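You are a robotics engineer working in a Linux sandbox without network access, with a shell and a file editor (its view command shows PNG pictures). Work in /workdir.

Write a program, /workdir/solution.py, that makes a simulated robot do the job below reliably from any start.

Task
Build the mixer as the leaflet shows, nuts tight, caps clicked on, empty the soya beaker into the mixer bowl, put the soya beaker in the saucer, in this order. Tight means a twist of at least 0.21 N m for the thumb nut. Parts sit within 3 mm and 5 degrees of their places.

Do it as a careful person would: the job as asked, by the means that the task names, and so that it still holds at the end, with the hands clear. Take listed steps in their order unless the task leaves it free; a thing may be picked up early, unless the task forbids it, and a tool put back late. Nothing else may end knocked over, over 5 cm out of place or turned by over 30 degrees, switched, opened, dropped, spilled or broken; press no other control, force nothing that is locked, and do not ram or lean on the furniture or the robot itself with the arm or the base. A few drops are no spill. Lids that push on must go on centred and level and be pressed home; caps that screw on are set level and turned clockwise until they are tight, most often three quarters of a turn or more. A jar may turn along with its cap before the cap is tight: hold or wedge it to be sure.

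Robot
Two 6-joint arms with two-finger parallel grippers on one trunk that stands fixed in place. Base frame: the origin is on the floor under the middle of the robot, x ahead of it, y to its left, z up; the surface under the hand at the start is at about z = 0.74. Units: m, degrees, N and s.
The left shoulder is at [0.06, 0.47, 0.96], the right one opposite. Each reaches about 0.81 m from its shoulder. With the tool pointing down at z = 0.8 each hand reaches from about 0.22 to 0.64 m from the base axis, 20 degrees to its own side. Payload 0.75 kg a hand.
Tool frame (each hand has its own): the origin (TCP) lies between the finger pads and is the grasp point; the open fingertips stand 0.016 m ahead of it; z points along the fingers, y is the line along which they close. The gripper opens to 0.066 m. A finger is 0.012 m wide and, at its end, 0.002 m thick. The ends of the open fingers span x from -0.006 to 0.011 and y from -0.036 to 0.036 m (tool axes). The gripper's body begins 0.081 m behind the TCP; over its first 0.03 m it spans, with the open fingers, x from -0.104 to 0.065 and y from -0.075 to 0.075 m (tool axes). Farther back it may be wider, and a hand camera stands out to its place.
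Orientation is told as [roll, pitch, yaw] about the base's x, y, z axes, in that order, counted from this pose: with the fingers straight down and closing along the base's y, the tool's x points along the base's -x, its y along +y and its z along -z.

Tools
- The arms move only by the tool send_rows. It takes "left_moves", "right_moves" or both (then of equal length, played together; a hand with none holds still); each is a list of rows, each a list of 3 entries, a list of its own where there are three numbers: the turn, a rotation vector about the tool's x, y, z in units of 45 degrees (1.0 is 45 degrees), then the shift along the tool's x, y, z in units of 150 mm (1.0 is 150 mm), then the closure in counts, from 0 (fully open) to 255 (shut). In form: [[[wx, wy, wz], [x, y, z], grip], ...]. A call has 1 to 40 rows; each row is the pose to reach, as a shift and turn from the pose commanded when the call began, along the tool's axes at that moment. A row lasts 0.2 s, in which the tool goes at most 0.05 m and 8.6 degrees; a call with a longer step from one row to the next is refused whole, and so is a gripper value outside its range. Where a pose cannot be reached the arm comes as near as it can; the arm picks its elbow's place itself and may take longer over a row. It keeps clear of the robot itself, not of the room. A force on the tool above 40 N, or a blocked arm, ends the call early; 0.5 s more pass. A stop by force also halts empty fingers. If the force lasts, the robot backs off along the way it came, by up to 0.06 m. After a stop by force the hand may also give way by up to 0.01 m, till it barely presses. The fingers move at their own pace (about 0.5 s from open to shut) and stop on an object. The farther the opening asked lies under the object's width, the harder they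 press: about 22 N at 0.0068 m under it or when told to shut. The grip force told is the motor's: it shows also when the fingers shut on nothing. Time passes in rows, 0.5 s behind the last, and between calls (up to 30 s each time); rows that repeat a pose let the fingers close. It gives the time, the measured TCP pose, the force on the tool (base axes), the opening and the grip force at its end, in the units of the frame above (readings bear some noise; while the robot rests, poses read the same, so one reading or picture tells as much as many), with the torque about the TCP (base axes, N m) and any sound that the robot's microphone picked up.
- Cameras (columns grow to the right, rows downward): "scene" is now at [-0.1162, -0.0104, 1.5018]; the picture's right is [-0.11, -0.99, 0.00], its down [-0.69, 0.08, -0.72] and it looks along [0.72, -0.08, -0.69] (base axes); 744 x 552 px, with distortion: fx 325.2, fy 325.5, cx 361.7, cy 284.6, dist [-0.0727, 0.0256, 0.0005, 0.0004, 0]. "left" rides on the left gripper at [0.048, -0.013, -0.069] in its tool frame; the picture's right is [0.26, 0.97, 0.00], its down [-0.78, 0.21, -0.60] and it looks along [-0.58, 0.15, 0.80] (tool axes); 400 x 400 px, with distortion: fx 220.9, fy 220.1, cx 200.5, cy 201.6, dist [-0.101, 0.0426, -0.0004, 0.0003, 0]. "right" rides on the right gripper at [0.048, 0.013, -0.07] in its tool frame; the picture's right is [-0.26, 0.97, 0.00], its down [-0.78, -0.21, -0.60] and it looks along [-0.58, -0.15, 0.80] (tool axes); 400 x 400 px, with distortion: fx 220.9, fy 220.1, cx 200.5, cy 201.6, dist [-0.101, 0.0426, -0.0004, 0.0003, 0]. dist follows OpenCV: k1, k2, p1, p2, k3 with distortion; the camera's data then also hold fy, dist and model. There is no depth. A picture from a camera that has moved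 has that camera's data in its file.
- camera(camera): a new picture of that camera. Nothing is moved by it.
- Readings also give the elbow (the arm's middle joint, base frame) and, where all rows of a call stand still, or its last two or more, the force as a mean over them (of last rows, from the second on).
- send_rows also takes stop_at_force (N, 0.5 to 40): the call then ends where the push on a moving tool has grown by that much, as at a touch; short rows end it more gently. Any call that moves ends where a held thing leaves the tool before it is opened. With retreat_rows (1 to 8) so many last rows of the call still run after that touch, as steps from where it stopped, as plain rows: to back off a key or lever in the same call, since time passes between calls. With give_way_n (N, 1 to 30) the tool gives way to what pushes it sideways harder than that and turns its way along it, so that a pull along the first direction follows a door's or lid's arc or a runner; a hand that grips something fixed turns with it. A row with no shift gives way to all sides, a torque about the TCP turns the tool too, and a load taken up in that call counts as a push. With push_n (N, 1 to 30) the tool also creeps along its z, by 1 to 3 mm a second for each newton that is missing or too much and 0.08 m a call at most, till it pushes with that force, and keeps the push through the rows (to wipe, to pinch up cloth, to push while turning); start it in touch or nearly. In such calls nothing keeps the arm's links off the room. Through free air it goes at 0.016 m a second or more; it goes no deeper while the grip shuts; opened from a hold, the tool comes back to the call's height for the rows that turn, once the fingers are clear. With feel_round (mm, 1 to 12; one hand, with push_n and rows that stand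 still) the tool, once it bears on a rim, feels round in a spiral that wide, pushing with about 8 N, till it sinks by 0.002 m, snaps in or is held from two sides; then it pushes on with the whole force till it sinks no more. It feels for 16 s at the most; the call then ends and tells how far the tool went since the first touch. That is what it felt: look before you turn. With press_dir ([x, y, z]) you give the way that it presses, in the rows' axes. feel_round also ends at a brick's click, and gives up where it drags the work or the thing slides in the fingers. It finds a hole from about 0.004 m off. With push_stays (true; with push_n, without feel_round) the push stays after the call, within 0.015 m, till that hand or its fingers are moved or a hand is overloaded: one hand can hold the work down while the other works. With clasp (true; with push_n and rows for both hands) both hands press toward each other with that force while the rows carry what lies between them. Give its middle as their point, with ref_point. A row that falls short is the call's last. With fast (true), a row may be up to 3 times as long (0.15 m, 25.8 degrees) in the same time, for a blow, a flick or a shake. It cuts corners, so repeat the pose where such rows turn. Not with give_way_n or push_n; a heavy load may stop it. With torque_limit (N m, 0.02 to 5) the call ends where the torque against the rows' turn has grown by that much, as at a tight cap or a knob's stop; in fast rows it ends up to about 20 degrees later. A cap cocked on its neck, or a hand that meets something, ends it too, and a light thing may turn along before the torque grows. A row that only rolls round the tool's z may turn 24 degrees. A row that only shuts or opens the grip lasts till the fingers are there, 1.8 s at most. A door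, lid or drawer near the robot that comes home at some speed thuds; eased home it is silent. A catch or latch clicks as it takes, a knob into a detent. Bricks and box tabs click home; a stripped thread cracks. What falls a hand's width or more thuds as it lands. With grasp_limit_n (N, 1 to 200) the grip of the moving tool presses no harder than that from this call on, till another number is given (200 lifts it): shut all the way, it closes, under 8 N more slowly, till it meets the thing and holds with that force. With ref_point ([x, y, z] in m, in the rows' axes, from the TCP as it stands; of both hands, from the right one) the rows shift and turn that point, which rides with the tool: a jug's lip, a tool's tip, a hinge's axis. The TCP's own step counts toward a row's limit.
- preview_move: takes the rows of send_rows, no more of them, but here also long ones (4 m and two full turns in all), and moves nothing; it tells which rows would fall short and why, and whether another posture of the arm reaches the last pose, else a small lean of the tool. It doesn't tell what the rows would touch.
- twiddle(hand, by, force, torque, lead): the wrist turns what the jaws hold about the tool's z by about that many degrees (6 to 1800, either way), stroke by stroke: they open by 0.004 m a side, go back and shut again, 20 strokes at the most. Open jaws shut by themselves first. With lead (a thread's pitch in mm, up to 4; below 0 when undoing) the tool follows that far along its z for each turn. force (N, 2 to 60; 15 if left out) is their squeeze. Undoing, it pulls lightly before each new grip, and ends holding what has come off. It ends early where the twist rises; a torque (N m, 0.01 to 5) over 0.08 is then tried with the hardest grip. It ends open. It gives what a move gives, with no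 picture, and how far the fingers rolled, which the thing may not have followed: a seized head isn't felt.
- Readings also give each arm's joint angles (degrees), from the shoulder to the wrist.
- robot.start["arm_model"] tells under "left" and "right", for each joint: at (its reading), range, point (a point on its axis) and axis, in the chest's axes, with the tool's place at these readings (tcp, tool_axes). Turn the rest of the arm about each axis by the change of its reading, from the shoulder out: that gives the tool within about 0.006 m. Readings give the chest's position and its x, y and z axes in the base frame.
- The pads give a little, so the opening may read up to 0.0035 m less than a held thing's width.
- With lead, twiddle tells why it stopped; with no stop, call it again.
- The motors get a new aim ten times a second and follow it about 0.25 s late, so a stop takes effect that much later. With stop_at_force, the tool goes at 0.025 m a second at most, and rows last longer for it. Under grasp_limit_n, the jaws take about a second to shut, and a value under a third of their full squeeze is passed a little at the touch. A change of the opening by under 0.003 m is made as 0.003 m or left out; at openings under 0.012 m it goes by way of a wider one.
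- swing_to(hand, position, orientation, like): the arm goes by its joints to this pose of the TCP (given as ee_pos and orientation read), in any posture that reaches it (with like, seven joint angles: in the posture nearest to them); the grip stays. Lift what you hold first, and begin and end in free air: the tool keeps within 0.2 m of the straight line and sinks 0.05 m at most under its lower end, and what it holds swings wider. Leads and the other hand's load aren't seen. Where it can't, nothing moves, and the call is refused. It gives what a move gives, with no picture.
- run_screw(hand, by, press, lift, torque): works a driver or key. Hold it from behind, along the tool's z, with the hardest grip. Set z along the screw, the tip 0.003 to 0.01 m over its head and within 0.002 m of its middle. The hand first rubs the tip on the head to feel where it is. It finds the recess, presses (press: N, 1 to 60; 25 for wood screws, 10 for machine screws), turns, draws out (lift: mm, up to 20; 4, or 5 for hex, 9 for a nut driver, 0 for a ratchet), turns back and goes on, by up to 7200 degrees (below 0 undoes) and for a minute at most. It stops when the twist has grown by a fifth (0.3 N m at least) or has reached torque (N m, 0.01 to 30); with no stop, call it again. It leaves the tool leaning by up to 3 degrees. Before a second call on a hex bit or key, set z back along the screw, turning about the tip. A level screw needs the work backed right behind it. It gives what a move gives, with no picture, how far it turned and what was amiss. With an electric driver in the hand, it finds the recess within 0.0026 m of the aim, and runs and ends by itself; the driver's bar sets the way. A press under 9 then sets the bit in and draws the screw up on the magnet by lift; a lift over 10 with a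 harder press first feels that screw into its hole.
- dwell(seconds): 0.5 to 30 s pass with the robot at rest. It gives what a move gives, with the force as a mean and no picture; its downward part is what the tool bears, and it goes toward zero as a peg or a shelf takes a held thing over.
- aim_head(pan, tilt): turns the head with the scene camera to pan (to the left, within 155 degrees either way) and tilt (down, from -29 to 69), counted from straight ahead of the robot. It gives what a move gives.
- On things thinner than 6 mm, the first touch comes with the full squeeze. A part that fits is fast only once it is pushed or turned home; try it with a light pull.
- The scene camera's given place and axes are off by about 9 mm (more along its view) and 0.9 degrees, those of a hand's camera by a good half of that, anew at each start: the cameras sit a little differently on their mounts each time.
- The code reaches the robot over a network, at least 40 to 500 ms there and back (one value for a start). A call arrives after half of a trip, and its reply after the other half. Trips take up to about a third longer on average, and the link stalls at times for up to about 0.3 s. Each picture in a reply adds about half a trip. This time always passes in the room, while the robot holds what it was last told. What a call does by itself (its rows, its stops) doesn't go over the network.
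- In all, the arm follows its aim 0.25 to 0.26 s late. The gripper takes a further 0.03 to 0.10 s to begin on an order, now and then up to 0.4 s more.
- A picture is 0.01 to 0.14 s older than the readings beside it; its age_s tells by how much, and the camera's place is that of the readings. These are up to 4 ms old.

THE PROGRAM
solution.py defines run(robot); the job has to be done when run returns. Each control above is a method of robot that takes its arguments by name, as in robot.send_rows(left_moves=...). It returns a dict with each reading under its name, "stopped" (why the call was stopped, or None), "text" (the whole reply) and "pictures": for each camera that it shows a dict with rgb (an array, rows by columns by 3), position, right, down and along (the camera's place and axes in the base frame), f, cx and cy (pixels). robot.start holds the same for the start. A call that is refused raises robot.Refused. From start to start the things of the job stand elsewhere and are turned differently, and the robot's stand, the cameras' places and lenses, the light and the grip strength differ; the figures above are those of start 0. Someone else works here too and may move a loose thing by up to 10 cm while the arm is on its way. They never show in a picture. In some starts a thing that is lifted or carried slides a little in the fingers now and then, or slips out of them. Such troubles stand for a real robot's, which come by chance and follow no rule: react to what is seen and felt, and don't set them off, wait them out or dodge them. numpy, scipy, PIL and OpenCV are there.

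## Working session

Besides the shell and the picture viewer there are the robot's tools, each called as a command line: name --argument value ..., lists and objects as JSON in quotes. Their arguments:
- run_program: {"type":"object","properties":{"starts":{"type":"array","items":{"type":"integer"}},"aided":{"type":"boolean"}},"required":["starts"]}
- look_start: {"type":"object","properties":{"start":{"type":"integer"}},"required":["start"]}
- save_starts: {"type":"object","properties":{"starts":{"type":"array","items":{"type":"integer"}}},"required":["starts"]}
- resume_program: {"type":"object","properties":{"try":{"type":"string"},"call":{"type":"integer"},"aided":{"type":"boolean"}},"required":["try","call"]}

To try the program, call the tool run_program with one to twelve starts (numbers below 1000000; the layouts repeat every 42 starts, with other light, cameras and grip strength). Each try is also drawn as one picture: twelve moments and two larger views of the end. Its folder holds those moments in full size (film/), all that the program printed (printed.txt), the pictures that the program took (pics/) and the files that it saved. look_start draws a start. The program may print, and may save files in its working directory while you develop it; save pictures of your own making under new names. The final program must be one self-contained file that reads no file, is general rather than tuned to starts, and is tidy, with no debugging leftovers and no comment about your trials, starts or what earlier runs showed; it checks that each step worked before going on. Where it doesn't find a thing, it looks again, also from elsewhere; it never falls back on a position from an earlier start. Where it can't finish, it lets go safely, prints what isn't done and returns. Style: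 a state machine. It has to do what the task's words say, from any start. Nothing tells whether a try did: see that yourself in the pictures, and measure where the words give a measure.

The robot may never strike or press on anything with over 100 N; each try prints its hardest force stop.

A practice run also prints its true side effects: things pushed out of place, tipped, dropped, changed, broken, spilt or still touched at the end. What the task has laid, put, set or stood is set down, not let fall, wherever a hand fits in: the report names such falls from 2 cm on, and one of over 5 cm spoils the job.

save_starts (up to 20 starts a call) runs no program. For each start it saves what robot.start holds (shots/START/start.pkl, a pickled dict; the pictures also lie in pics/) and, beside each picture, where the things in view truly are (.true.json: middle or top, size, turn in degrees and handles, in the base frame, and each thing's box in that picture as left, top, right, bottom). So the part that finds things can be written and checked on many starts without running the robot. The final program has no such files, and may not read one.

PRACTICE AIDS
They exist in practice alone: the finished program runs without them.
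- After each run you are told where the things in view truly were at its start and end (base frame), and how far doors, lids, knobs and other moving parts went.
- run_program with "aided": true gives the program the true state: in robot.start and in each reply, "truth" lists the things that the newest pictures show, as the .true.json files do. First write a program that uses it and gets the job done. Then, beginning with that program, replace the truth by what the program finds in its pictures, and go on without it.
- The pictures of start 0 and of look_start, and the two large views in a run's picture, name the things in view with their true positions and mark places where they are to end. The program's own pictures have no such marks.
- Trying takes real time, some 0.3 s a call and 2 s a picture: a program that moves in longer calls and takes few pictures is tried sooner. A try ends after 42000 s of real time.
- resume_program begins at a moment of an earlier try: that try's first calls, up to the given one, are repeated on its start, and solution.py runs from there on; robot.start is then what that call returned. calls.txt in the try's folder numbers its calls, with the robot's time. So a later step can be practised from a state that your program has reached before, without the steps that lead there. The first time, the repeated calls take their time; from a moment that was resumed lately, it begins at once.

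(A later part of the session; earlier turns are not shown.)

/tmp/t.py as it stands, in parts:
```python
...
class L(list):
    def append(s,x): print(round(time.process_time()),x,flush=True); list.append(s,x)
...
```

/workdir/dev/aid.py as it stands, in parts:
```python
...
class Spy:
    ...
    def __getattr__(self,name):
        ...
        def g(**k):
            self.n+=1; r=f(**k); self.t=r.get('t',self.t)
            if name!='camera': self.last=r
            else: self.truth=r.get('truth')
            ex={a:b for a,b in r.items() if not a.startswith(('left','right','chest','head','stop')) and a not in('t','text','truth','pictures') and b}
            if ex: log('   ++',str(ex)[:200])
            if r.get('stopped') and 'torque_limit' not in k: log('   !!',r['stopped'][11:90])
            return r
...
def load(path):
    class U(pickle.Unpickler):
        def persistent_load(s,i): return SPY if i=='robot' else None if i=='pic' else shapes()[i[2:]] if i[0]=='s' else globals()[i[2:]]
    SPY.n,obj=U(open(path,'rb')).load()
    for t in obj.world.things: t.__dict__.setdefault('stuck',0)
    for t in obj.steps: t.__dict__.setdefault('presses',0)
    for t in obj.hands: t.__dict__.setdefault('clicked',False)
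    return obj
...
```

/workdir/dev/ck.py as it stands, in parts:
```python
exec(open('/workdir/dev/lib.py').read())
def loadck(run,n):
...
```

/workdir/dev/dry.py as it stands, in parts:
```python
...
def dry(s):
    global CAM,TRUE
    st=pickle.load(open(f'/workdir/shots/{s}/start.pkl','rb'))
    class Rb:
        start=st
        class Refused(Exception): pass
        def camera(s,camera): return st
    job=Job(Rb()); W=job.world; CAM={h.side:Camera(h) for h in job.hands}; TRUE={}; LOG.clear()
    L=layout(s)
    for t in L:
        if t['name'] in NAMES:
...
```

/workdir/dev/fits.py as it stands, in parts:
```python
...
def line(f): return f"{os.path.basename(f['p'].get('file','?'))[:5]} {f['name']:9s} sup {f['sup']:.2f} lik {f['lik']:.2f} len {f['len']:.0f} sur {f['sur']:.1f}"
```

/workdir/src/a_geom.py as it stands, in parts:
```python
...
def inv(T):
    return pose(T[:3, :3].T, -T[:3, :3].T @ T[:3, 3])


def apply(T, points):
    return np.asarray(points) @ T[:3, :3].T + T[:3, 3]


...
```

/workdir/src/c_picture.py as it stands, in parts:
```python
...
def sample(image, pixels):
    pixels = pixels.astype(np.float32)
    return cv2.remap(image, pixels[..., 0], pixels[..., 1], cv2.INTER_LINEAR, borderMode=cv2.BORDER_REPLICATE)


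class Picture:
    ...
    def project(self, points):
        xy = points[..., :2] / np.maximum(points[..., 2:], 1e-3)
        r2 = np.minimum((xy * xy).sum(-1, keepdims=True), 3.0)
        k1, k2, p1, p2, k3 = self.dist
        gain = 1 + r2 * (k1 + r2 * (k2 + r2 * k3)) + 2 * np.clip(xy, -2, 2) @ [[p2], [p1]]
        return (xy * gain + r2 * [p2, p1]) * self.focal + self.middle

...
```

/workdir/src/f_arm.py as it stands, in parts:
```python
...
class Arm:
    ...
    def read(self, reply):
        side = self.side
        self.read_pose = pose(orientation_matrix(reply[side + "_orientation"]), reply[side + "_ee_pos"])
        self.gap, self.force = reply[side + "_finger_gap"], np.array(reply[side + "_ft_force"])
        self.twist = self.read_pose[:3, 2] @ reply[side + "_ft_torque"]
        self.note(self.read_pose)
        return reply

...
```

View /workdir/v/a.png

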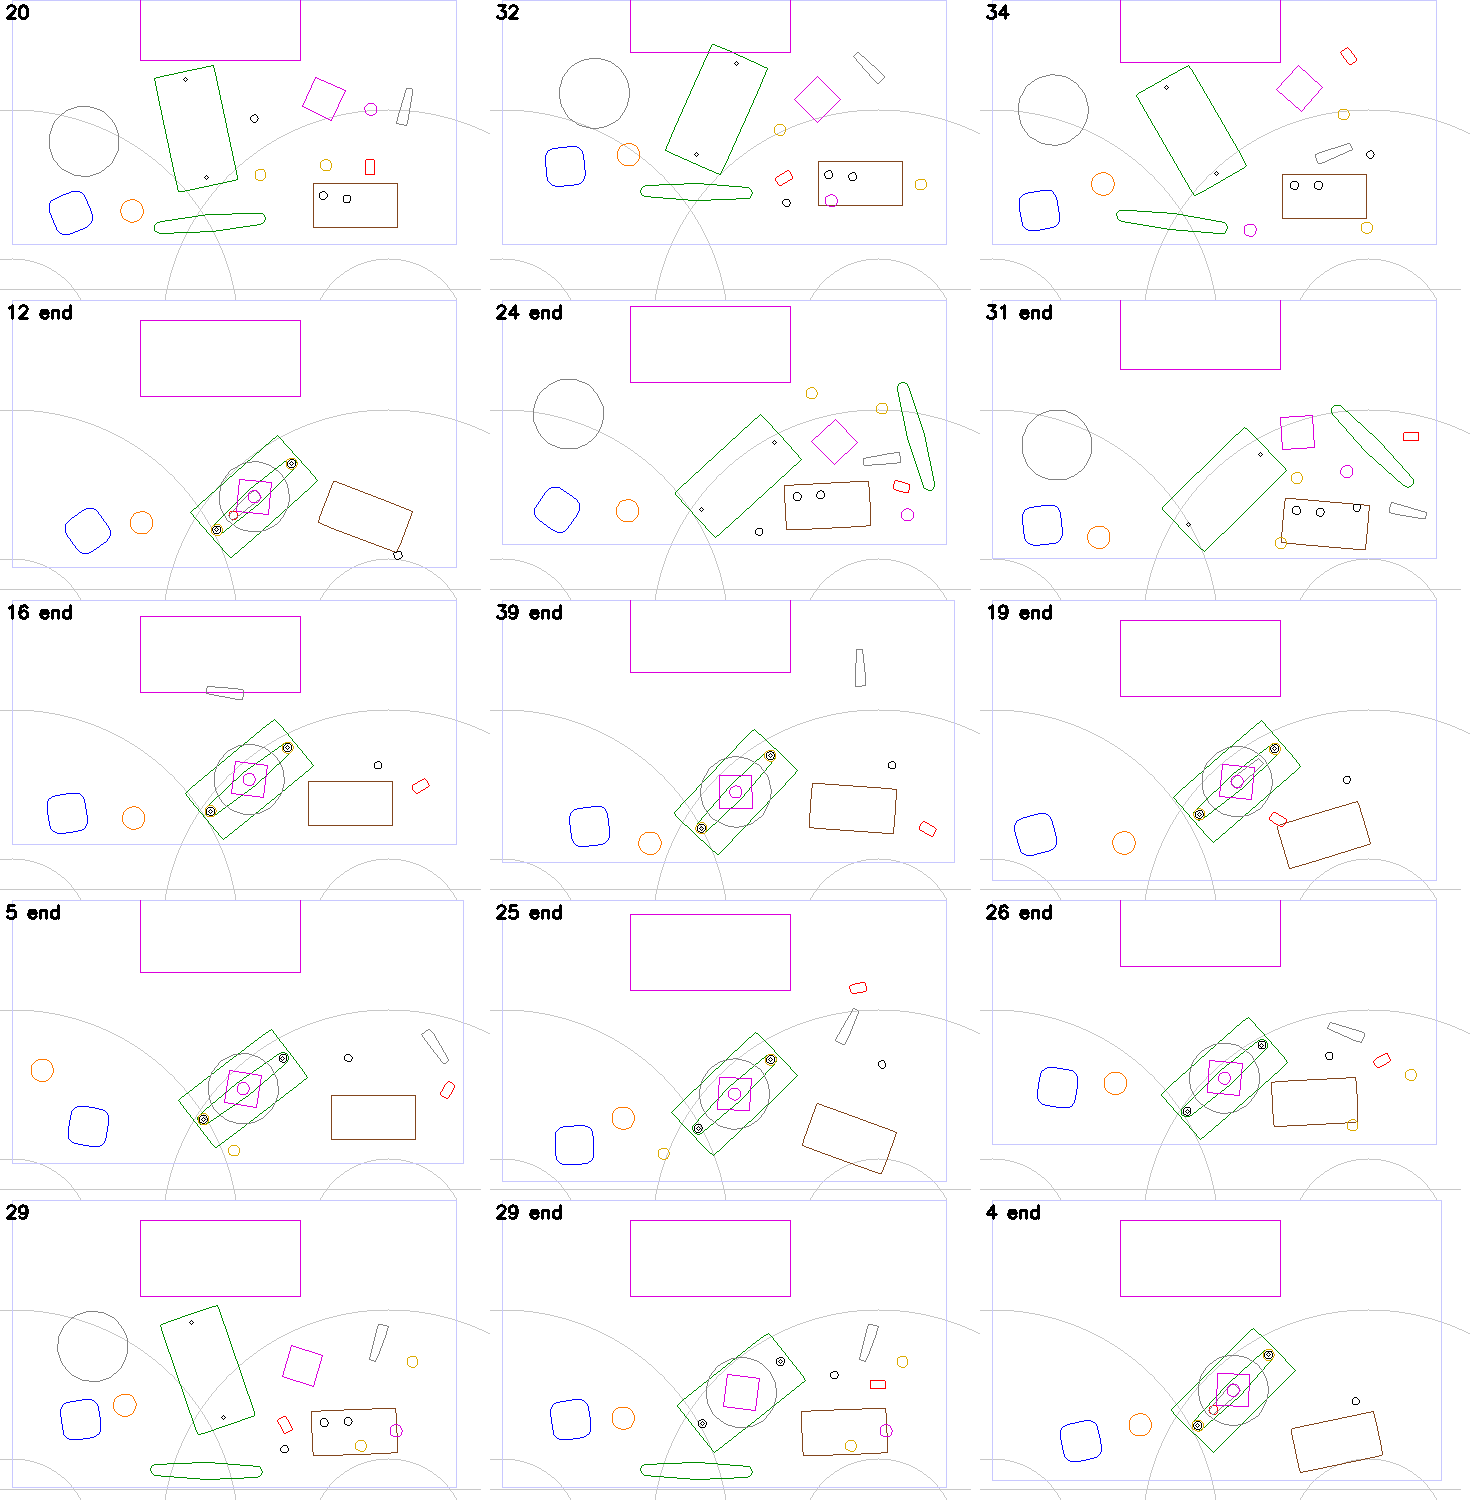

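```bash
cd /workdir && cat > t45.py <<'E'
exec(open('/workdir/dev/lib.py').read())
ims=[]
for s in sys.argv[1:]:
    st=pickle.load(open(f'shots/{s}/start.pkl','rb')); d=st['pictures']['scene']; p=Picture(d)
    X,Y=np.mgrid[1.0:.16:-.002,.5:-.72:-.002]; px=p.project(apply(inv(p.given_pose),np.dstack([X,Y,0*X+.74])))
    im=sample(d['rgb'],px)[:,:,::-1].astype(float); im=np.clip(im*150/np.median(im),0,255).astype(np.uint8).copy()
    for x in(.3,.5,.7,.8,.9): cv2.line(im,(0,int((1-x)/.002)),(25,int((1-x)/.002)),(0,255,255)); cv2.putText(im,str(x),(28,int((1-x)/.002)),0,.4,(0,255,255))
    cv2.line(im,(250,0),(250,20),(0,255,255)); cv2.putText(im,s,(560,25),0,.8,(0,255,255),2); ims.append(cv2.resize(im,None,fx=.8,fy=.8,interpolation=cv2.INTER_AREA))
while len(ims)%3: ims.append(ims[0]*0)
cv2.imwrite('v/a.png',np.vstack([np.hstack(ims[i:i+3]) for i in range(0,len(ims),3)]))
E
python t45.py 20 32 34 16 39 29 12 31 26; cat dev/lay.py; cat src/h_x_find.py
```

```text
import json,glob,numpy as np
NAMES={'mixer stand':'stand','mixer bowl':'bowl','mixer paddle':'paddle','mixer bridge':'bridge','long sleeve':'sleeve','shaft bush':'bush','mixer crank':'crank','thumb nut':'nut','shaft cap':'shaft cap','crank cap':'crank cap','soya beaker':'beaker','saucer':'saucer','peg board':'board'}
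def layout(s):
    out=[]
    for f in sorted(glob.glob(f'/workdir/shots/{s}/**/*.true.json',recursive=True)):
        d=json.load(open(f)); d=d if isinstance(d,list) else [v for v in d.values() if isinstance(v,list)][0]
        for t in d:
            if 'centre' in t and not any(o['name']==t['name'] and o['centre']==t['centre'] for o in out): out.append(t)
    return out
if __name__=='__main__':
    for s in range(42):
        L=layout(s); g=lambda n:[t for t in L if t['name']==n][0] if any(t['name']==n for t in L) else dict(centre=[0,0],yaw=0)
        f=lambda n,y=1:'%3d,%4d'%tuple(np.array(g(n)['centre'][:2])*1e3)+(',%4d'%g(n)['yaw'] if y else '')
        print('%2d'%s,len(L),'S',f('mixer stand'),'Br',f('mixer bridge'),'Bk',f('soya beaker',0),'Sa',f('saucer',0),'Bo',f('mixer bowl',0),'P',f('mixer paddle',0),'Bd',f('peg board'))
# ---------------------------------------------------------------------------
# Finding things in a set of views
# ---------------------------------------------------------------------------

PALE = ("white", "steel")
ON_ITS_SIDE, UPSIDE_DOWN = rot_y(np.pi / 2), rot_y(np.pi)


def mosaic(views, height, measure):
    """The mean over the views, on a level plane, of an image that measure makes with a mask of its valid pixels."""
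    points = np.dstack([CELLS, np.full(CELLS.shape[:2], height)])
    total, count = 0.0, 0.3
    for view in views:
        pixels, shown = view.pixels_of(points)
        image, valid = (sample(x.astype(np.float32), pixels) for x in measure(view))
        total, count = total + shown * valid * image, count + shown * valid
    return total / count


def explained(view, world, material):
    """The pixels that known things account for. Other materials may still show on the flat supports."""
    mask, back = np.zeros((view.height, view.width), bool), inv(view.pose)
    for thing in world.things:
        if thing.known:
            T = back @ thing.pose
            drawn, inside = view.silhouettes.get(thing, (None, None))
            if drawn is None or np.abs(drawn - T).max() > 0.003:
                inside = view.silhouette(thing.shape, T, 2.5 * MM)
                view.silhouettes[thing] = T, inside
            if thing.name in world.SUPPORTS and material != thing.kind.material:
                inside = inside & ~cv2.erode(inside.astype(np.uint8), np.ones((9, 9))).astype(bool)
            mask |= inside
    return mask


def measure_table(world, views):
    """Finds the table's front and right edges as long straight lines with a plain surface beside them."""
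    lines = mosaic(views, TABLE_Z, lambda view: (view.busy, ~explained(view, world, "white")))
    for axis, places, along in ((0, np.arange(0.15, 0.35, 0.002), np.arange(-0.55, 0.4, 0.01)),
                                (1, np.arange(-0.76, -0.54, 0.002), np.arange(0.32, 0.7, 0.005))):
        best = 0.0
        for slant in np.arange(-3, 3.1, 0.5) * DEG:
            across = places[:, None] + (along - along.mean()) * slant
            points = np.dstack(np.broadcast_arrays(across, along)[::1 - 2 * axis])
            strength = read_map(lines, points).mean(1)
            drop = strength[:-10] / (np.convolve(strength, np.ones(7) / 7, "valid")[4:] + 0.1)
            if drop.max() > best:
                best, world.table[0, axis] = drop.max(), across[drop.argmax()].max()
    world.wall = world.table[0, 1] - 0.033


def hints(thing, views, most):
    """Places where the views show the thing's colour, or for a pale thing any edges, that nothing accounts for."""
    kind, world = thing.kind, thing.world

    def measure(view):
        image = view.busy if kind.material in PALE else view.looks(MATERIALS.index(kind.material))
        valid = ~explained(view, world, kind.material)
        return image * valid, 0.3 + 0.7 * valid

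    size = np.hypot(*np.ptp(kind.shape.corners, axis=0)[:2]) / 2
    height = np.median(kind.shape.cloud[:, 2]) + TABLE_Z
    evidence = mosaic(views, height, measure) * world.on_table(CELLS, 4 * MM)
    evidence = blur(evidence.astype(np.float32), 0.45 * size / CELL)
    for _ in range(most):
        peak = np.unravel_index(evidence.argmax(), evidence.shape)
        if evidence[peak] < 0.025:
            return
        yield CELLS[peak]
        evidence[np.linalg.norm(CELLS - CELLS[peak], axis=2) < max(0.9 * size, 0.018)] = 0


def best_views(thing, views):
    """The views that show the thing, those that show it largest and most complete first."""
    points = apply(thing.pose, thing.shape.cloud[::5])
    sizes = []
    for view in views:
        shown, back = view.pixels_of(points)[1], inv(view.pose)
        for shape, T, _ in blockers_for(thing, view.pose):
            shown[shown] = ~shape.hides(inv(T)[:3, 3], apply(inv(T) @ back, points[shown]), -2 * MM)
        sizes.append(shown.mean() ** 2 * (shown.mean() > 0.1) / norm(apply(back, thing.middle)))
    return [views[k] for k in np.argsort(sizes)[::-1] if sizes[k] > 0]


def trial_fit(view, thing, T, covariance):
    """Fits the thing near T without telling the filter. Returns the fit, and the pose on its support."""
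    thing.reset(thing.estimator, T, covariance)
    seen_at, A = relative(thing, view)
    spread = thing.estimator.spread(A)
    fit = Fit(view, thing.shape, seen_at, spread, blockers_for(thing, view.pose))
    share = covariance @ A[:, thing.index].T @ np.linalg.inv(spread)
    return fit, nudged(T, share @ pose_gap(fit.pose, seen_at))


def merit(fit, kind):
    """How well a fit bears the thing out: by its edges, and by its colour unless it is pale."""
    return fit.support * (1 if kind.material in PALE else 0.5 + 0.5 * soft(fit.likeness, 0.1, 0.6))


def borne_out(thing, T, views):
    """The mean merit of a pose in the views, where a single view counts for less, and the pose made better."""
    total, weight, reach = 0.0, 2.0, 3 + 0.02 * thing.shape.radius / MM
    for view in views:
        fit, fitted = trial_fit(view, thing, T, variances([reach, reach, 0.2], [0.05, 0.05, 4]))
        total, weight = total + merit(fit, thing.kind) * np.sqrt(fit.length), weight + np.sqrt(fit.length)
        T = fitted if fit.support > 0.6 else T
    return total / weight, T


def turns_to_try(thing):
    """The ways it may rest, each with the doubt in its heading."""
    kind = thing.kind
    headings = (-15, 0, 15) if thing.name == "leaflet" else range(0, round(kind.period / DEG) or 1, 30)
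    turns = [(rot_z(yaw * DEG), 14 if kind.period else 0.05) for yaw in headings]
    return turns + [(rot_z(yaw * DEG) @ ON_ITS_SIDE, 14) for yaw in range(0, 180, 30) if kind.topples]


def at_rest(thing, R, xy):
    return resting_pose(thing.shape, R, xy, thing.world.floor_at(xy))


def find(thing, views, enough=0.55):
    """Looks for a thing all over the views, and tells the filter where it is. True if it is found."""
    kind, shape, estimator = thing.kind, thing.shape, thing.estimator
    last, reach = thing.pose, 3 + 0.2 * shape.radius / MM
    thing.known, best = False, (0.0, None)
    for xy in hints(thing, views, 6):
        thing.reset(estimator, at_rest(thing, np.eye(3), xy), np.zeros((6, 6)))
        showing, tried = best_views(thing, views)[:4], []
        for view, (R, yaw) in itertools.product(showing[:2], turns_to_try(thing)):
            fit, T = trial_fit(view, thing, at_rest(thing, R, xy), variances([reach, reach, 0.2], [0.05, 0.05, yaw]))
            tried.append((merit(fit, kind), at_rest(thing, T[:3, :3], apply(T, shape.centre)[:2])))
        for _, T in sorted(tried, key=first, reverse=True)[:3]:
            best = max(best, borne_out(thing, T, showing), key=first)
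        if best[0] > (0.62 if shape.radius > 0.1 else 0.72):
            break
    thing.merit, thing.examined = best[0], False
    thing.reset(estimator, best[1] if best[0] > enough else last, variances([reach / 2, reach / 2, 0.2], [0.05, 0.05, 5]))
    if best[0] > enough:
        thing.known = thing.name == "leaflet" or any([observe(view, thing) for view in best_views(thing, views)])
    return thing.known


def hole_evidence(view, thing, T):
    """Above zero if the end of a cap that faces the camera is dark or plain in the middle as it should be at T."""
    ring = np.array([rot_z(a * DEG)[:, 0] for a in range(0, 360, 30)])
    toward = unit(apply(inv(T), [0, 0, 0]) - thing.shape.centre)[2]
    end = UP * thing.shape.corners[:, 2].max() * (toward > 0)
    pixels = view.project(apply(T, np.array([end + ring * 1.2 * MM, end + ring * 5.8 * MM])))
    inner, outer = np.median(sample(view.level, pixels).sum(2), axis=1)
    dark = 2 * soft(inner / outer, 0.9, 0.65) - 1
    return soft(abs(toward), 0.25, 0.45) * view.shows(pixels).all() * dark * -np.sign(toward)


def make_out(thing, views):
    """Decides from close views which way up a thing is and whether it leans. False if it isn't there."""
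    kind, shape, start, middle = thing.kind, thing.shape, thing.pose, thing.middle
    leans = [np.eye(3)] + [rot_exp(rot_z(a * DEG)[:, 0] * 25 * DEG) for a in range(0, 360, 60)]
    tried = []
    for lean, flip in itertools.product(leans, (np.eye(3), UPSIDE_DOWN)):
        R, score = lean @ start[:3, :3] @ flip, 0.0
        T = pose(R, middle - R @ shape.centre)
        for view, doubt in zip(views * 2, (12, 6, 3, 3)):
            fit, T = trial_fit(view, thing, T, variances([doubt / 4, doubt / 4, 1.5], doubt))
            if doubt == 3:
                score += (merit(fit, kind) + 0.3 * ("cap" in thing.name) * hole_evidence(view, thing, fit.pose)) / 2
        tried.append((score - 0.04 * soft(leaning(T), 5 * DEG, 12 * DEG), T))
    score, T = max(tried, key=first)
    if thing.name in ("nut", "sleeve") and T[2, 2] < 0:
        T = T @ pose(UPSIDE_DOWN, 2 * shape.centre)
    doubt = variances([2, 2, 1.5], 3)
    if leaning(T) < 7 * DEG:
        level = T[:3, 2] * ([0, 0, 1] if abs(T[2, 2]) > 0.5 else [1, 1, 0])
        T = at_rest(thing, rot_between(T[:3, 2], level) @ T[:3, :3], apply(T, shape.centre)[:2])
        doubt = variances([2, 2, 0.2], [0.05, 0.05, 4])
    thing.reset(thing.estimator, T, doubt)
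    thing.merit = score
    thing.known = thing.examined = score > 0.55 and any([observe(view, thing) for view in views])
    return thing.known


def leaning(T):
    """How far a round thing is from standing on an end or lying on its side."""
    return abs(wrap(angle_between(T[:3, 2], UP), np.pi / 2))
```

View /workdir/v/a.png

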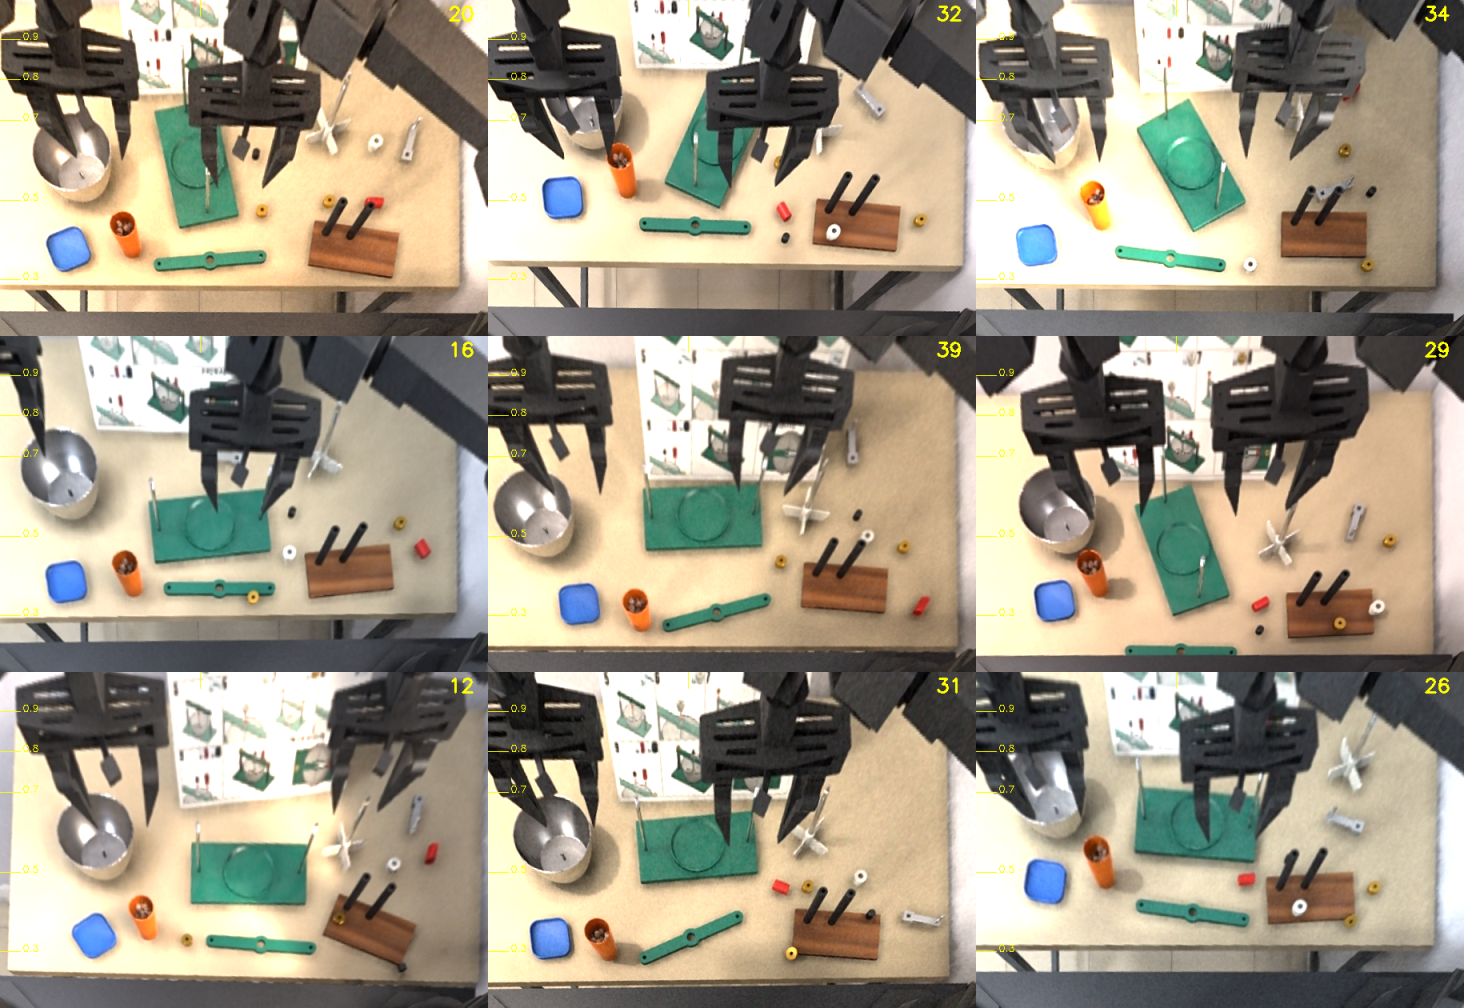

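```bash
cd /workdir && ls && wc -l src/*.py
```

```text
dev
dry.sh
dryall.sh
dv.py
lg.py
m.py
mont.py
old
pics
plot.py
reach.py
runs
shots
solution.py
src
start0
stats.py
t1.py
t10.py
t11.py
t12.py
t13.py
t14.py
t15.py
t16.py
t17.py
t18.py
t19.py
t2.py
t20.py
t21.py
t22.py
t23.py
t24.py
t25.py
t26.py
t27.py
t28.py
t29.py
t3.py
t30.py
t31.py
t32.py
t33.py
t34.py
t35.py
t36.py
t37.py
t38.py
t39.py
t4.py
t40.py
t41.py
t42.py
t43.py
t44.py
t45.py
t5.py
t6.py
t7.py
t8.py
t9.py
tab.py
v
   117 src/a_geom.py
   176 src/b_shape.py
   237 src/c_picture.py
   182 src/d_parts.py
    86 src/e_estimator.py
   297 src/f_arm.py
   180 src/g_sight.py
   105 src/h_world.py
   184 src/h_x_find.py
   259 src/i_hand.py
   226 src/j_carry.py
   233 src/k_seat.py
   151 src/l_walk.py
    94 src/m_pour.py
   391 src/z_job.py
  2918 total
```

```bash
cd /workdir && cat src/z_job.py
```

```text
# ---------------------------------------------------------------------------
# The job, as a state machine
# ---------------------------------------------------------------------------

# The leaflet's steps: the part, its parent, and in mm its x and z on that and its Seat's three heights.
LEAFLET = [
    ("bowl", "stand", 0, 14, 6, 6, 1.5),
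    ("paddle", "bowl", 0, 4, 16, 16, 1.5),
    ("sleeve", "stand", POST_X, 14, 123, 123, 1.5),
    ("sleeve", "stand", -POST_X, 14, 123, 123, 1.5),
    ("bridge", "stand", 0, 109, 28, 44, 1.5),
    ("bush", "bridge", 0, 0, 42, 42, 1.5),
    ("nut", "stand", POST_X, 119, 18, 18, 9),
    ("nut", "stand", -POST_X, 119, 18, 18, 9),
    ("crank", "paddle", 0, 111, 22, 22, 1.5),
    ("crank cap", "crank", CRANK_PIN_X, 12, 22, 22, 9),
    ("shaft cap", "paddle", 0, 122, 11, 11, 7),
]
SURVEY = {"left": [(0.34, 0.28), (0.58, 0.28), (0.52, 0.04), (0.34, 0.06)],
          "right": [(0.34, -0.52), (0.6, -0.5), (0.62, -0.27), (0.58, -0.05), (0.34, -0.04), (0.36, -0.27)]}
MOST_SETBACKS = 14
MOST_SEARCHES = 4


class Step:
    """One part to fit, and how far that has got."""

    def __init__(self, world, name, parent, x, z, *heights):
        self.name, self.thing, self.seated, self.done, self.presses = name, None, False, False, 0
        self.seat = Seat(world[parent], pose(p=(x * MM, 0, z * MM)), *np.array(heights) * MM)

    @property
    def miss(self):
        return (self.thing.local - self.seat.local)[:3, 3]

    def undo(self):
        self.thing, self.seated, self.done = None, False, False


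class Job:
    """Each state is a method that returns the next one."""

    def __init__(self, robot):
        self.robot, self.world = robot, World()
        self.hands = self.left, self.right = [Hand(robot, self.world, side) for side in ("left", "right")]
        self.left.other, self.right.other = self.right, self.left
        self.stand, self.beaker, self.saucer = (self.world[name] for name in ("stand", "beaker", "saucer"))
        self.steps = [Step(self.world, *entry) for entry in LEAFLET]
        self.building_place, self.plan = None, None
        self.stand_placed = self.room_made = self.emptied = self.beaker_placed = self.inspected = False
        self.setbacks, self.surveys, self.searches, self.stagings = Counter(), 0, Counter(), Counter()

    def run(self):
        state = self.wake
        while state:
            try:
                state = state()
            except (Setback, self.robot.Refused) as setback:
                print("Setback:", setback)
                self.setbacks[self.left_to_do()[:1]] += 1
                state = self.recover if self.setbacks[self.left_to_do()[:1]] < MOST_SETBACKS else self.give_up

    # What is known

    @property
    def step(self):
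        return next((step for step in self.steps if not step.done), None)

    @property
    def lost(self):
        return [thing for thing in self.world.things if thing.loose and (not thing.known or thing.missed > 1)
                and self.searches[thing] < MOST_SEARCHES]

    def left_to_do(self):
        return tuple(["fit the " + step.name for step in self.steps if not step.done] +
                     ["empty the beaker"] * (not self.emptied) + ["put the beaker in the saucer"] * (not self.beaker_placed))

    def nearest_hand(self, point):
        return self.left if point[1] > 0.04 else self.right

    def destination(self, thing):
        """Where a thing is to go once the stand is at the building place."""
        step = next((step for step in self.steps if step.name == thing.name and not step.thing), None)
        if thing is self.stand:
            return self.building_place
        if thing is self.beaker:
            return raised(self.saucer.pose, SAUCER_FLOOR)
        return self.destination(step.seat.parent) @ step.seat.local if step else thing.pose

    def targets(self, step):
        """The poses that will do for a step's part. The crank is to lie along the bridge."""
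        seated = step.seat.parent.pose @ step.seat.local
        if step.name != "crank":
            return KINDS[step.name].alike(seated)
        return [T for T in KINDS["paddle"].alike(seated) if abs(T[:3, 0] @ self.stand.pose[:3, 0]) > 0.7]

    # States

    def wake(self):
        for hand in self.hands:
            hand.wake()
        return self.survey

    def choose(self):
        step = self.step
        if self.lost:
            return self.seek
        if not all(thing.known for thing in self.world.things if thing.name not in ("board", "leaflet")
                   if thing.name in (step and step.name, "stand") or not step):
            return self.give_up
        if not self.stand_placed:
            return self.walk_stand
        if not self.room_made:
            return self.make_room
        if step:
            return self.fetch if not step.seated else self.tighten_nut if step.name == "nut" else self.press_cap
        if not self.emptied:
            return self.empty_beaker
        return self.place_beaker if not self.beaker_placed else self.inspect if not self.inspected else self.finish

    def survey(self):
        """Looks over the whole table, from other places each time, and finds what isn't known."""
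        views, shift = [], rot_z(2.4 * self.surveys)[:, 0] * 0.05 * bool(self.surveys)
        self.surveys += 1
        for hand in sorted(self.hands, key=lambda hand: hand.parked):
            for xy in SURVEY[hand.side]:
                with contextlib.suppress(NoViewpoint):
                    views.append(hand.peer(np.r_[xy, TABLE_Z] + shift, 0.36, unit(6 * shift - UP), high=True))
        for thing in self.lost:
            if thing.name == "bowl" and self.surveys == 1:
                measure_table(self.world, views)
            self.searches[thing] = 0 if find(thing, views) else self.searches[thing] + 1
        return self.choose

    def seek(self):
        """Looks for a lost thing round about where it was; after that, everywhere."""
        thing = self.lost[0]
        if self.searches[thing]:
            return self.survey
        self.searches[thing], thing.known, views = 1, False, []
        point = np.r_[thing.middle[:2], TABLE_Z]
        for offset in ((0, 0, 0), (-0.05, 0.06, 0), (-0.05, -0.06, 0)):
            with contextlib.suppress(NoViewpoint):
                views.append(self.nearest_hand(point).peer(point + offset, 0.32, high=True))
        if views and find(thing, views, 0.65):
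            self.searches[thing] = 0
        return self.choose

    def walk_stand(self):
        """Clears the stand's way and swings it on by one pull, till it stands well for the work."""
        self.building_place = self.stand.pose
        self.world.reserved = [(MIXER, self.building_place)]
        self.stagings[self.stand] += 1
        tried = set()
        for _, swings, in_the_way in plan_walks(self.hands, self.stand):
            if not swings or self.stagings[self.stand] > 30:
                self.stand_placed = True
                return self.choose
            attempt = swings[0].end, swings[0].turn, *in_the_way
            pulling = attempt not in tried and plan_pull(self.hands, self.stand, swings[0], *in_the_way)
            tried.add(attempt)
            if pulling:
                break
        else:
            raise Setback("the stand can't be drawn nearer")
        self.building_place = pose_at(swings[-1].places[-1])
        self.world.reserved = [(MIXER, self.building_place)] + [
            (self.stand.shape, pose_at(place)) for swing in swings for place in swing.places[::2]]
        if in_the_way:
            self.stage_any(in_the_way)
        else:
            hand, grasp = pulling
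            pull(hand, self.stand, swings[0], grasp)
            hand.look(self.stand)
            hand.peer(self.stand.middle, 0.3, wanted=[self.stand])
        return self.choose

    def make_room(self):
        """Moves away the parts that the finished mixer would put out of reach."""
        for thing in self.world.standing():
            near = plate_distances(place_of(self.stand.pose), thing.middle[None, :2])[0] < 0.14 + thing.shape.radius
            if near and thing.kind.pinches and thing.name not in ("bowl", "paddle") and self.stagings[thing] < 2:
                self.examine(thing)
                if not plan_carry(self.hands, thing, thing.pose, thing.kind.alike(self.destination(thing)), LIFT, foresee=True):
                    with contextlib.suppress(NoWay):
                        self.stage_any([thing])
                        return self.choose
        self.room_made = True
        return self.choose

    def fetch(self):
        """Picks up the next part, or first moves it to where that is easier."""
        step, plans = self.step, []
        things = [step.thing] if step.thing else [thing for thing in self.world.all(step.name) if thing.loose]
        thing = min(things, key=lambda thing: (self.stagings[thing], norm(thing.middle - self.right.shoulder)))
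        self.examine(thing)
        targets, rise = self.targets(step), step.seat.rise + 0.02
        plan = plan_carry(self.hands, thing, thing.pose, targets, rise)
        if thing.loose and (not plan or plan.cost > 6 and self.stagings[thing] < 2):
            staging = plan_staging(self.hands, thing, self.right, targets, rise)
            if staging and (not plan or staging.cost + 2.5 < plan.cost):
                self.stage(thing, staging)
                return self.choose
        if not plan:
            self.clear_round(thing)
            return self.choose
        self.plan, step.thing = plan, None
        (pick_up if thing.loose else take_hold)(thing, plan)
        return self.fit

    def fit(self):
        """Brings the held part down to its seat and lets it go there."""
        step, hand = self.step, self.plan.hand
        fitting = Fitting(hand, step.seat, self.plan)
        self.left.clicked = self.right.clicked = False
        if not fitting.engaged:
            fitting.approach()
            if not fitting.find_way_in(step.seat.entry):
                raise Setback("the %s does not find its way in" % step.name)
        fitting.work_down()
        if step.name == "crank":
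            fitting.turn_along(self.stand)
        step.thing = hand.held
        fitting.let_go()
        return self.check_seat

    def check_seat(self):
        """Makes sure by eye that the part sits where it belongs."""
        step = self.step
        if not self.shows(step.thing):
            step.thing.attach(self.world.estimator)
            step.thing.known = False
            step.undo()
            raise Setback("the %s does not show in its place" % step.name)
        if step.miss[2] > step.seat.proud + 1.5 * MM or norm(step.miss[:2]) > 4 * MM:
            raise Setback("the %s is not home" % step.name)
        step.seated, step.done = True, step.seat.proud < 3 * MM
        return self.choose

    def tighten_nut(self):
        step = self.step
        step.seated = step.done = tighten(self.right, step.thing, step.seat)
        if not step.done:
            raise Setback("the nut did not get tight")
        return self.choose

    def press_cap(self):
        step = self.step
        press(self.right, step.thing)
        step.presses += 1
        step.done = any(hand.clicked for hand in self.hands) or step.presses > 2 and step.miss[2] < MM
        if not step.done:
            step.seated = step.presses % 3 > 0
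            raise Setback("the %s did not click" % step.name)
        return self.choose

    def empty_beaker(self):
        """Pours with whichever hand can; hands the beaker over to the right one by way of the table if need be."""
        beaker, self.beaker_placed = self.beaker, False
        starts = {hand: pouring_starts(hand, beaker, self.stand) for hand in self.hands}
        plans = [plan_carry([hand], beaker, beaker.pose, start[0], 0.0, start[1]) for hand, start in starts.items() if start]
        plan = min(filter(None, plans), key=first, default=None)
        if not plan:
            start = starts[self.right]
            self.stage(beaker, start and plan_staging(self.hands, beaker, self.right, start[0], 0.0, start[1]))
            return self.choose
        origin = beaker.pose
        pick_up(beaker, plan)
        pour(plan.hand, self.stand)
        self.emptied = True
        if plan.hand is self.right:
            set_down(plan.hand, origin, (origin @ plan.grasp.held)[:3, :3])
        return self.place_beaker

    def place_beaker(self):
        """Stands the beaker in the saucer, and looks into it."""
        beaker, hand = self.beaker, self.left
        targets = beaker.kind.alike(raised(self.saucer.pose, SAUCER_FLOOR))
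        if not beaker.held:
            plan = plan_carry([hand], beaker, beaker.pose, targets, LIFT)
            if not plan:
                self.stage(beaker, plan_staging(self.hands, beaker, hand, targets, LIFT))
                return self.choose
            pick_up(beaker, plan)
        set_down(hand, *easiest_target(hand, targets, self.saucer), self.saucer)
        view = hand.peer(apply(beaker.pose, UP * 0.085), 0.17, wanted=[beaker, self.saucer])
        if beaker.missed or norm((beaker.pose - self.saucer.pose)[:2, 3]) > 0.015:
            raise Setback("the beaker does not stand in the saucer")
        self.beaker_placed, self.emptied = True, not shows_beans(view, beaker)
        if not self.emptied:
            raise Setback("there are still beans in the beaker")
        return self.choose

    def inspect(self):
        """A last look at the whole mixer."""
        self.inspected = True
        for step in self.steps:
            if step.name != "bush" and not self.shows(step.thing) or norm(step.miss) > 3 * MM:
                print("In doubt: the %s may not sit as it should" % step.name)
        return self.choose

    def recover(self):
        """Gets the hands free and empty again."""
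        for hand in self.hands:
            if not hand.parked:
                hand.relax()
                if hand.held:
                    self.unload(hand)
                else:
                    hand.set_grip(max(hand.gap, 0.02), 2)
                    hand.withdraw()
        return self.choose

    def give_up(self):
        for hand in self.hands:
            with contextlib.suppress(Setback, self.robot.Refused):
                if hand.held:
                    self.unload(hand)
        return self.finish()

    def finish(self):
        for hand in self.hands:
            with contextlib.suppress(Setback, self.robot.Refused):
                hand.park()
        print("Not done: " + ", ".join(self.left_to_do()) if self.left_to_do() else "The job is done.")

    # Actions that several states share

    def examine(self, thing):
        """Looks from close by at a thing that may have toppled, from above and toward one of its ends."""
        if thing.kind.topples and thing.loose and not thing.examined and (thing.name != "sleeve" or thing.pose[2, 2] < 0.9):
            hand = self.nearest_hand(thing.middle)
            outward = unit((thing.middle - hand.shoulder) * [1, 1, 0])
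            axis = thing.pose[:3, 2] * np.sign(thing.pose[:3, 2] @ outward) if abs(thing.pose[2, 2]) < 0.5 else outward
            thing.known = False
            views = [hand.peer(thing.middle, 0.135 + thing.shape.radius, sight) for sight in (-UP, unit(axis - UP))]
            if not make_out(thing, views):
                raise Setback("the %s is not where it was seen" % thing.name)

    def shows(self, thing):
        """Looks at a part on the mixer from up to three sides. True as soon as it shows."""
        hand = self.nearest_hand(thing.middle)
        outward = unit((thing.middle - hand.shoulder) * [1, 1, 0])
        for turn in (0, 50, -50):
            with contextlib.suppress(NoViewpoint):
                hand.peer(thing.middle, 0.14 + thing.shape.radius, unit(rot_z(turn * DEG) @ outward - 0.8 * UP))
                if hand.look(thing.parent, thing) or hand.seen[thing]:
                    return True
        return False

    def stage(self, thing, plan):
        self.stagings[thing] += 1
        if not plan or self.stagings[thing] > 8:
            raise NoWay("there is no handier place for the %s" % thing.name)
        pick_up(thing, plan)
        set_down(plan.hand, plan.target, (plan.target @ plan.grasp.held)[:3, :3])

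    def stage_any(self, things):
        """Moves the first of the things that can be taken to a handier place."""
        for thing in things:
            self.examine(thing)
            finisher = self.left if thing.name in ("bowl", "beaker") else self.right
            plan = plan_staging(self.hands, thing, finisher, thing.kind.alike(self.destination(thing)), LIFT)
            if plan:
                return self.stage(thing, plan)
            thing.stuck += 1
        raise NoWay("the %s can't be moved" % things[0].name)

    def clear_round(self, thing):
        """Moves a neighbour away from a thing that the fingers can't get at."""
        back = inv(thing.pose)
        gaps = {other: thing.shape.distance(apply(back @ other.pose, other.shape.cloud), 0.15)
                for other in self.world.standing(thing) if other.loose and other.kind.pinches}
        near = sorted((other for other in gaps if gaps[other] < 0.15), key=lambda other: gaps[other] + 0.03 * self.stagings[other])
        if not near:
            raise NoWay("the %s can't be taken" % thing.name)
        self.world.reserved.append((thing.shape, thing.pose))
        self.stage_any(near)

    def unload(self, hand):
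        """Lifts what a hand holds clear of the mixer and sets it on the table."""
        thing = hand.held
        over_mixer = plate_distances(place_of(self.stand.pose), thing.middle[None, :2])[0] == 0
        hand.lift(max(TABLE_Z + 0.16 - thing.pose[2, 3], 0.01) if over_mixer else 0.02)
        hand.check()
        hand.look(thing)
        put_aside(hand)


def run(robot):
    Job(robot).run()
```

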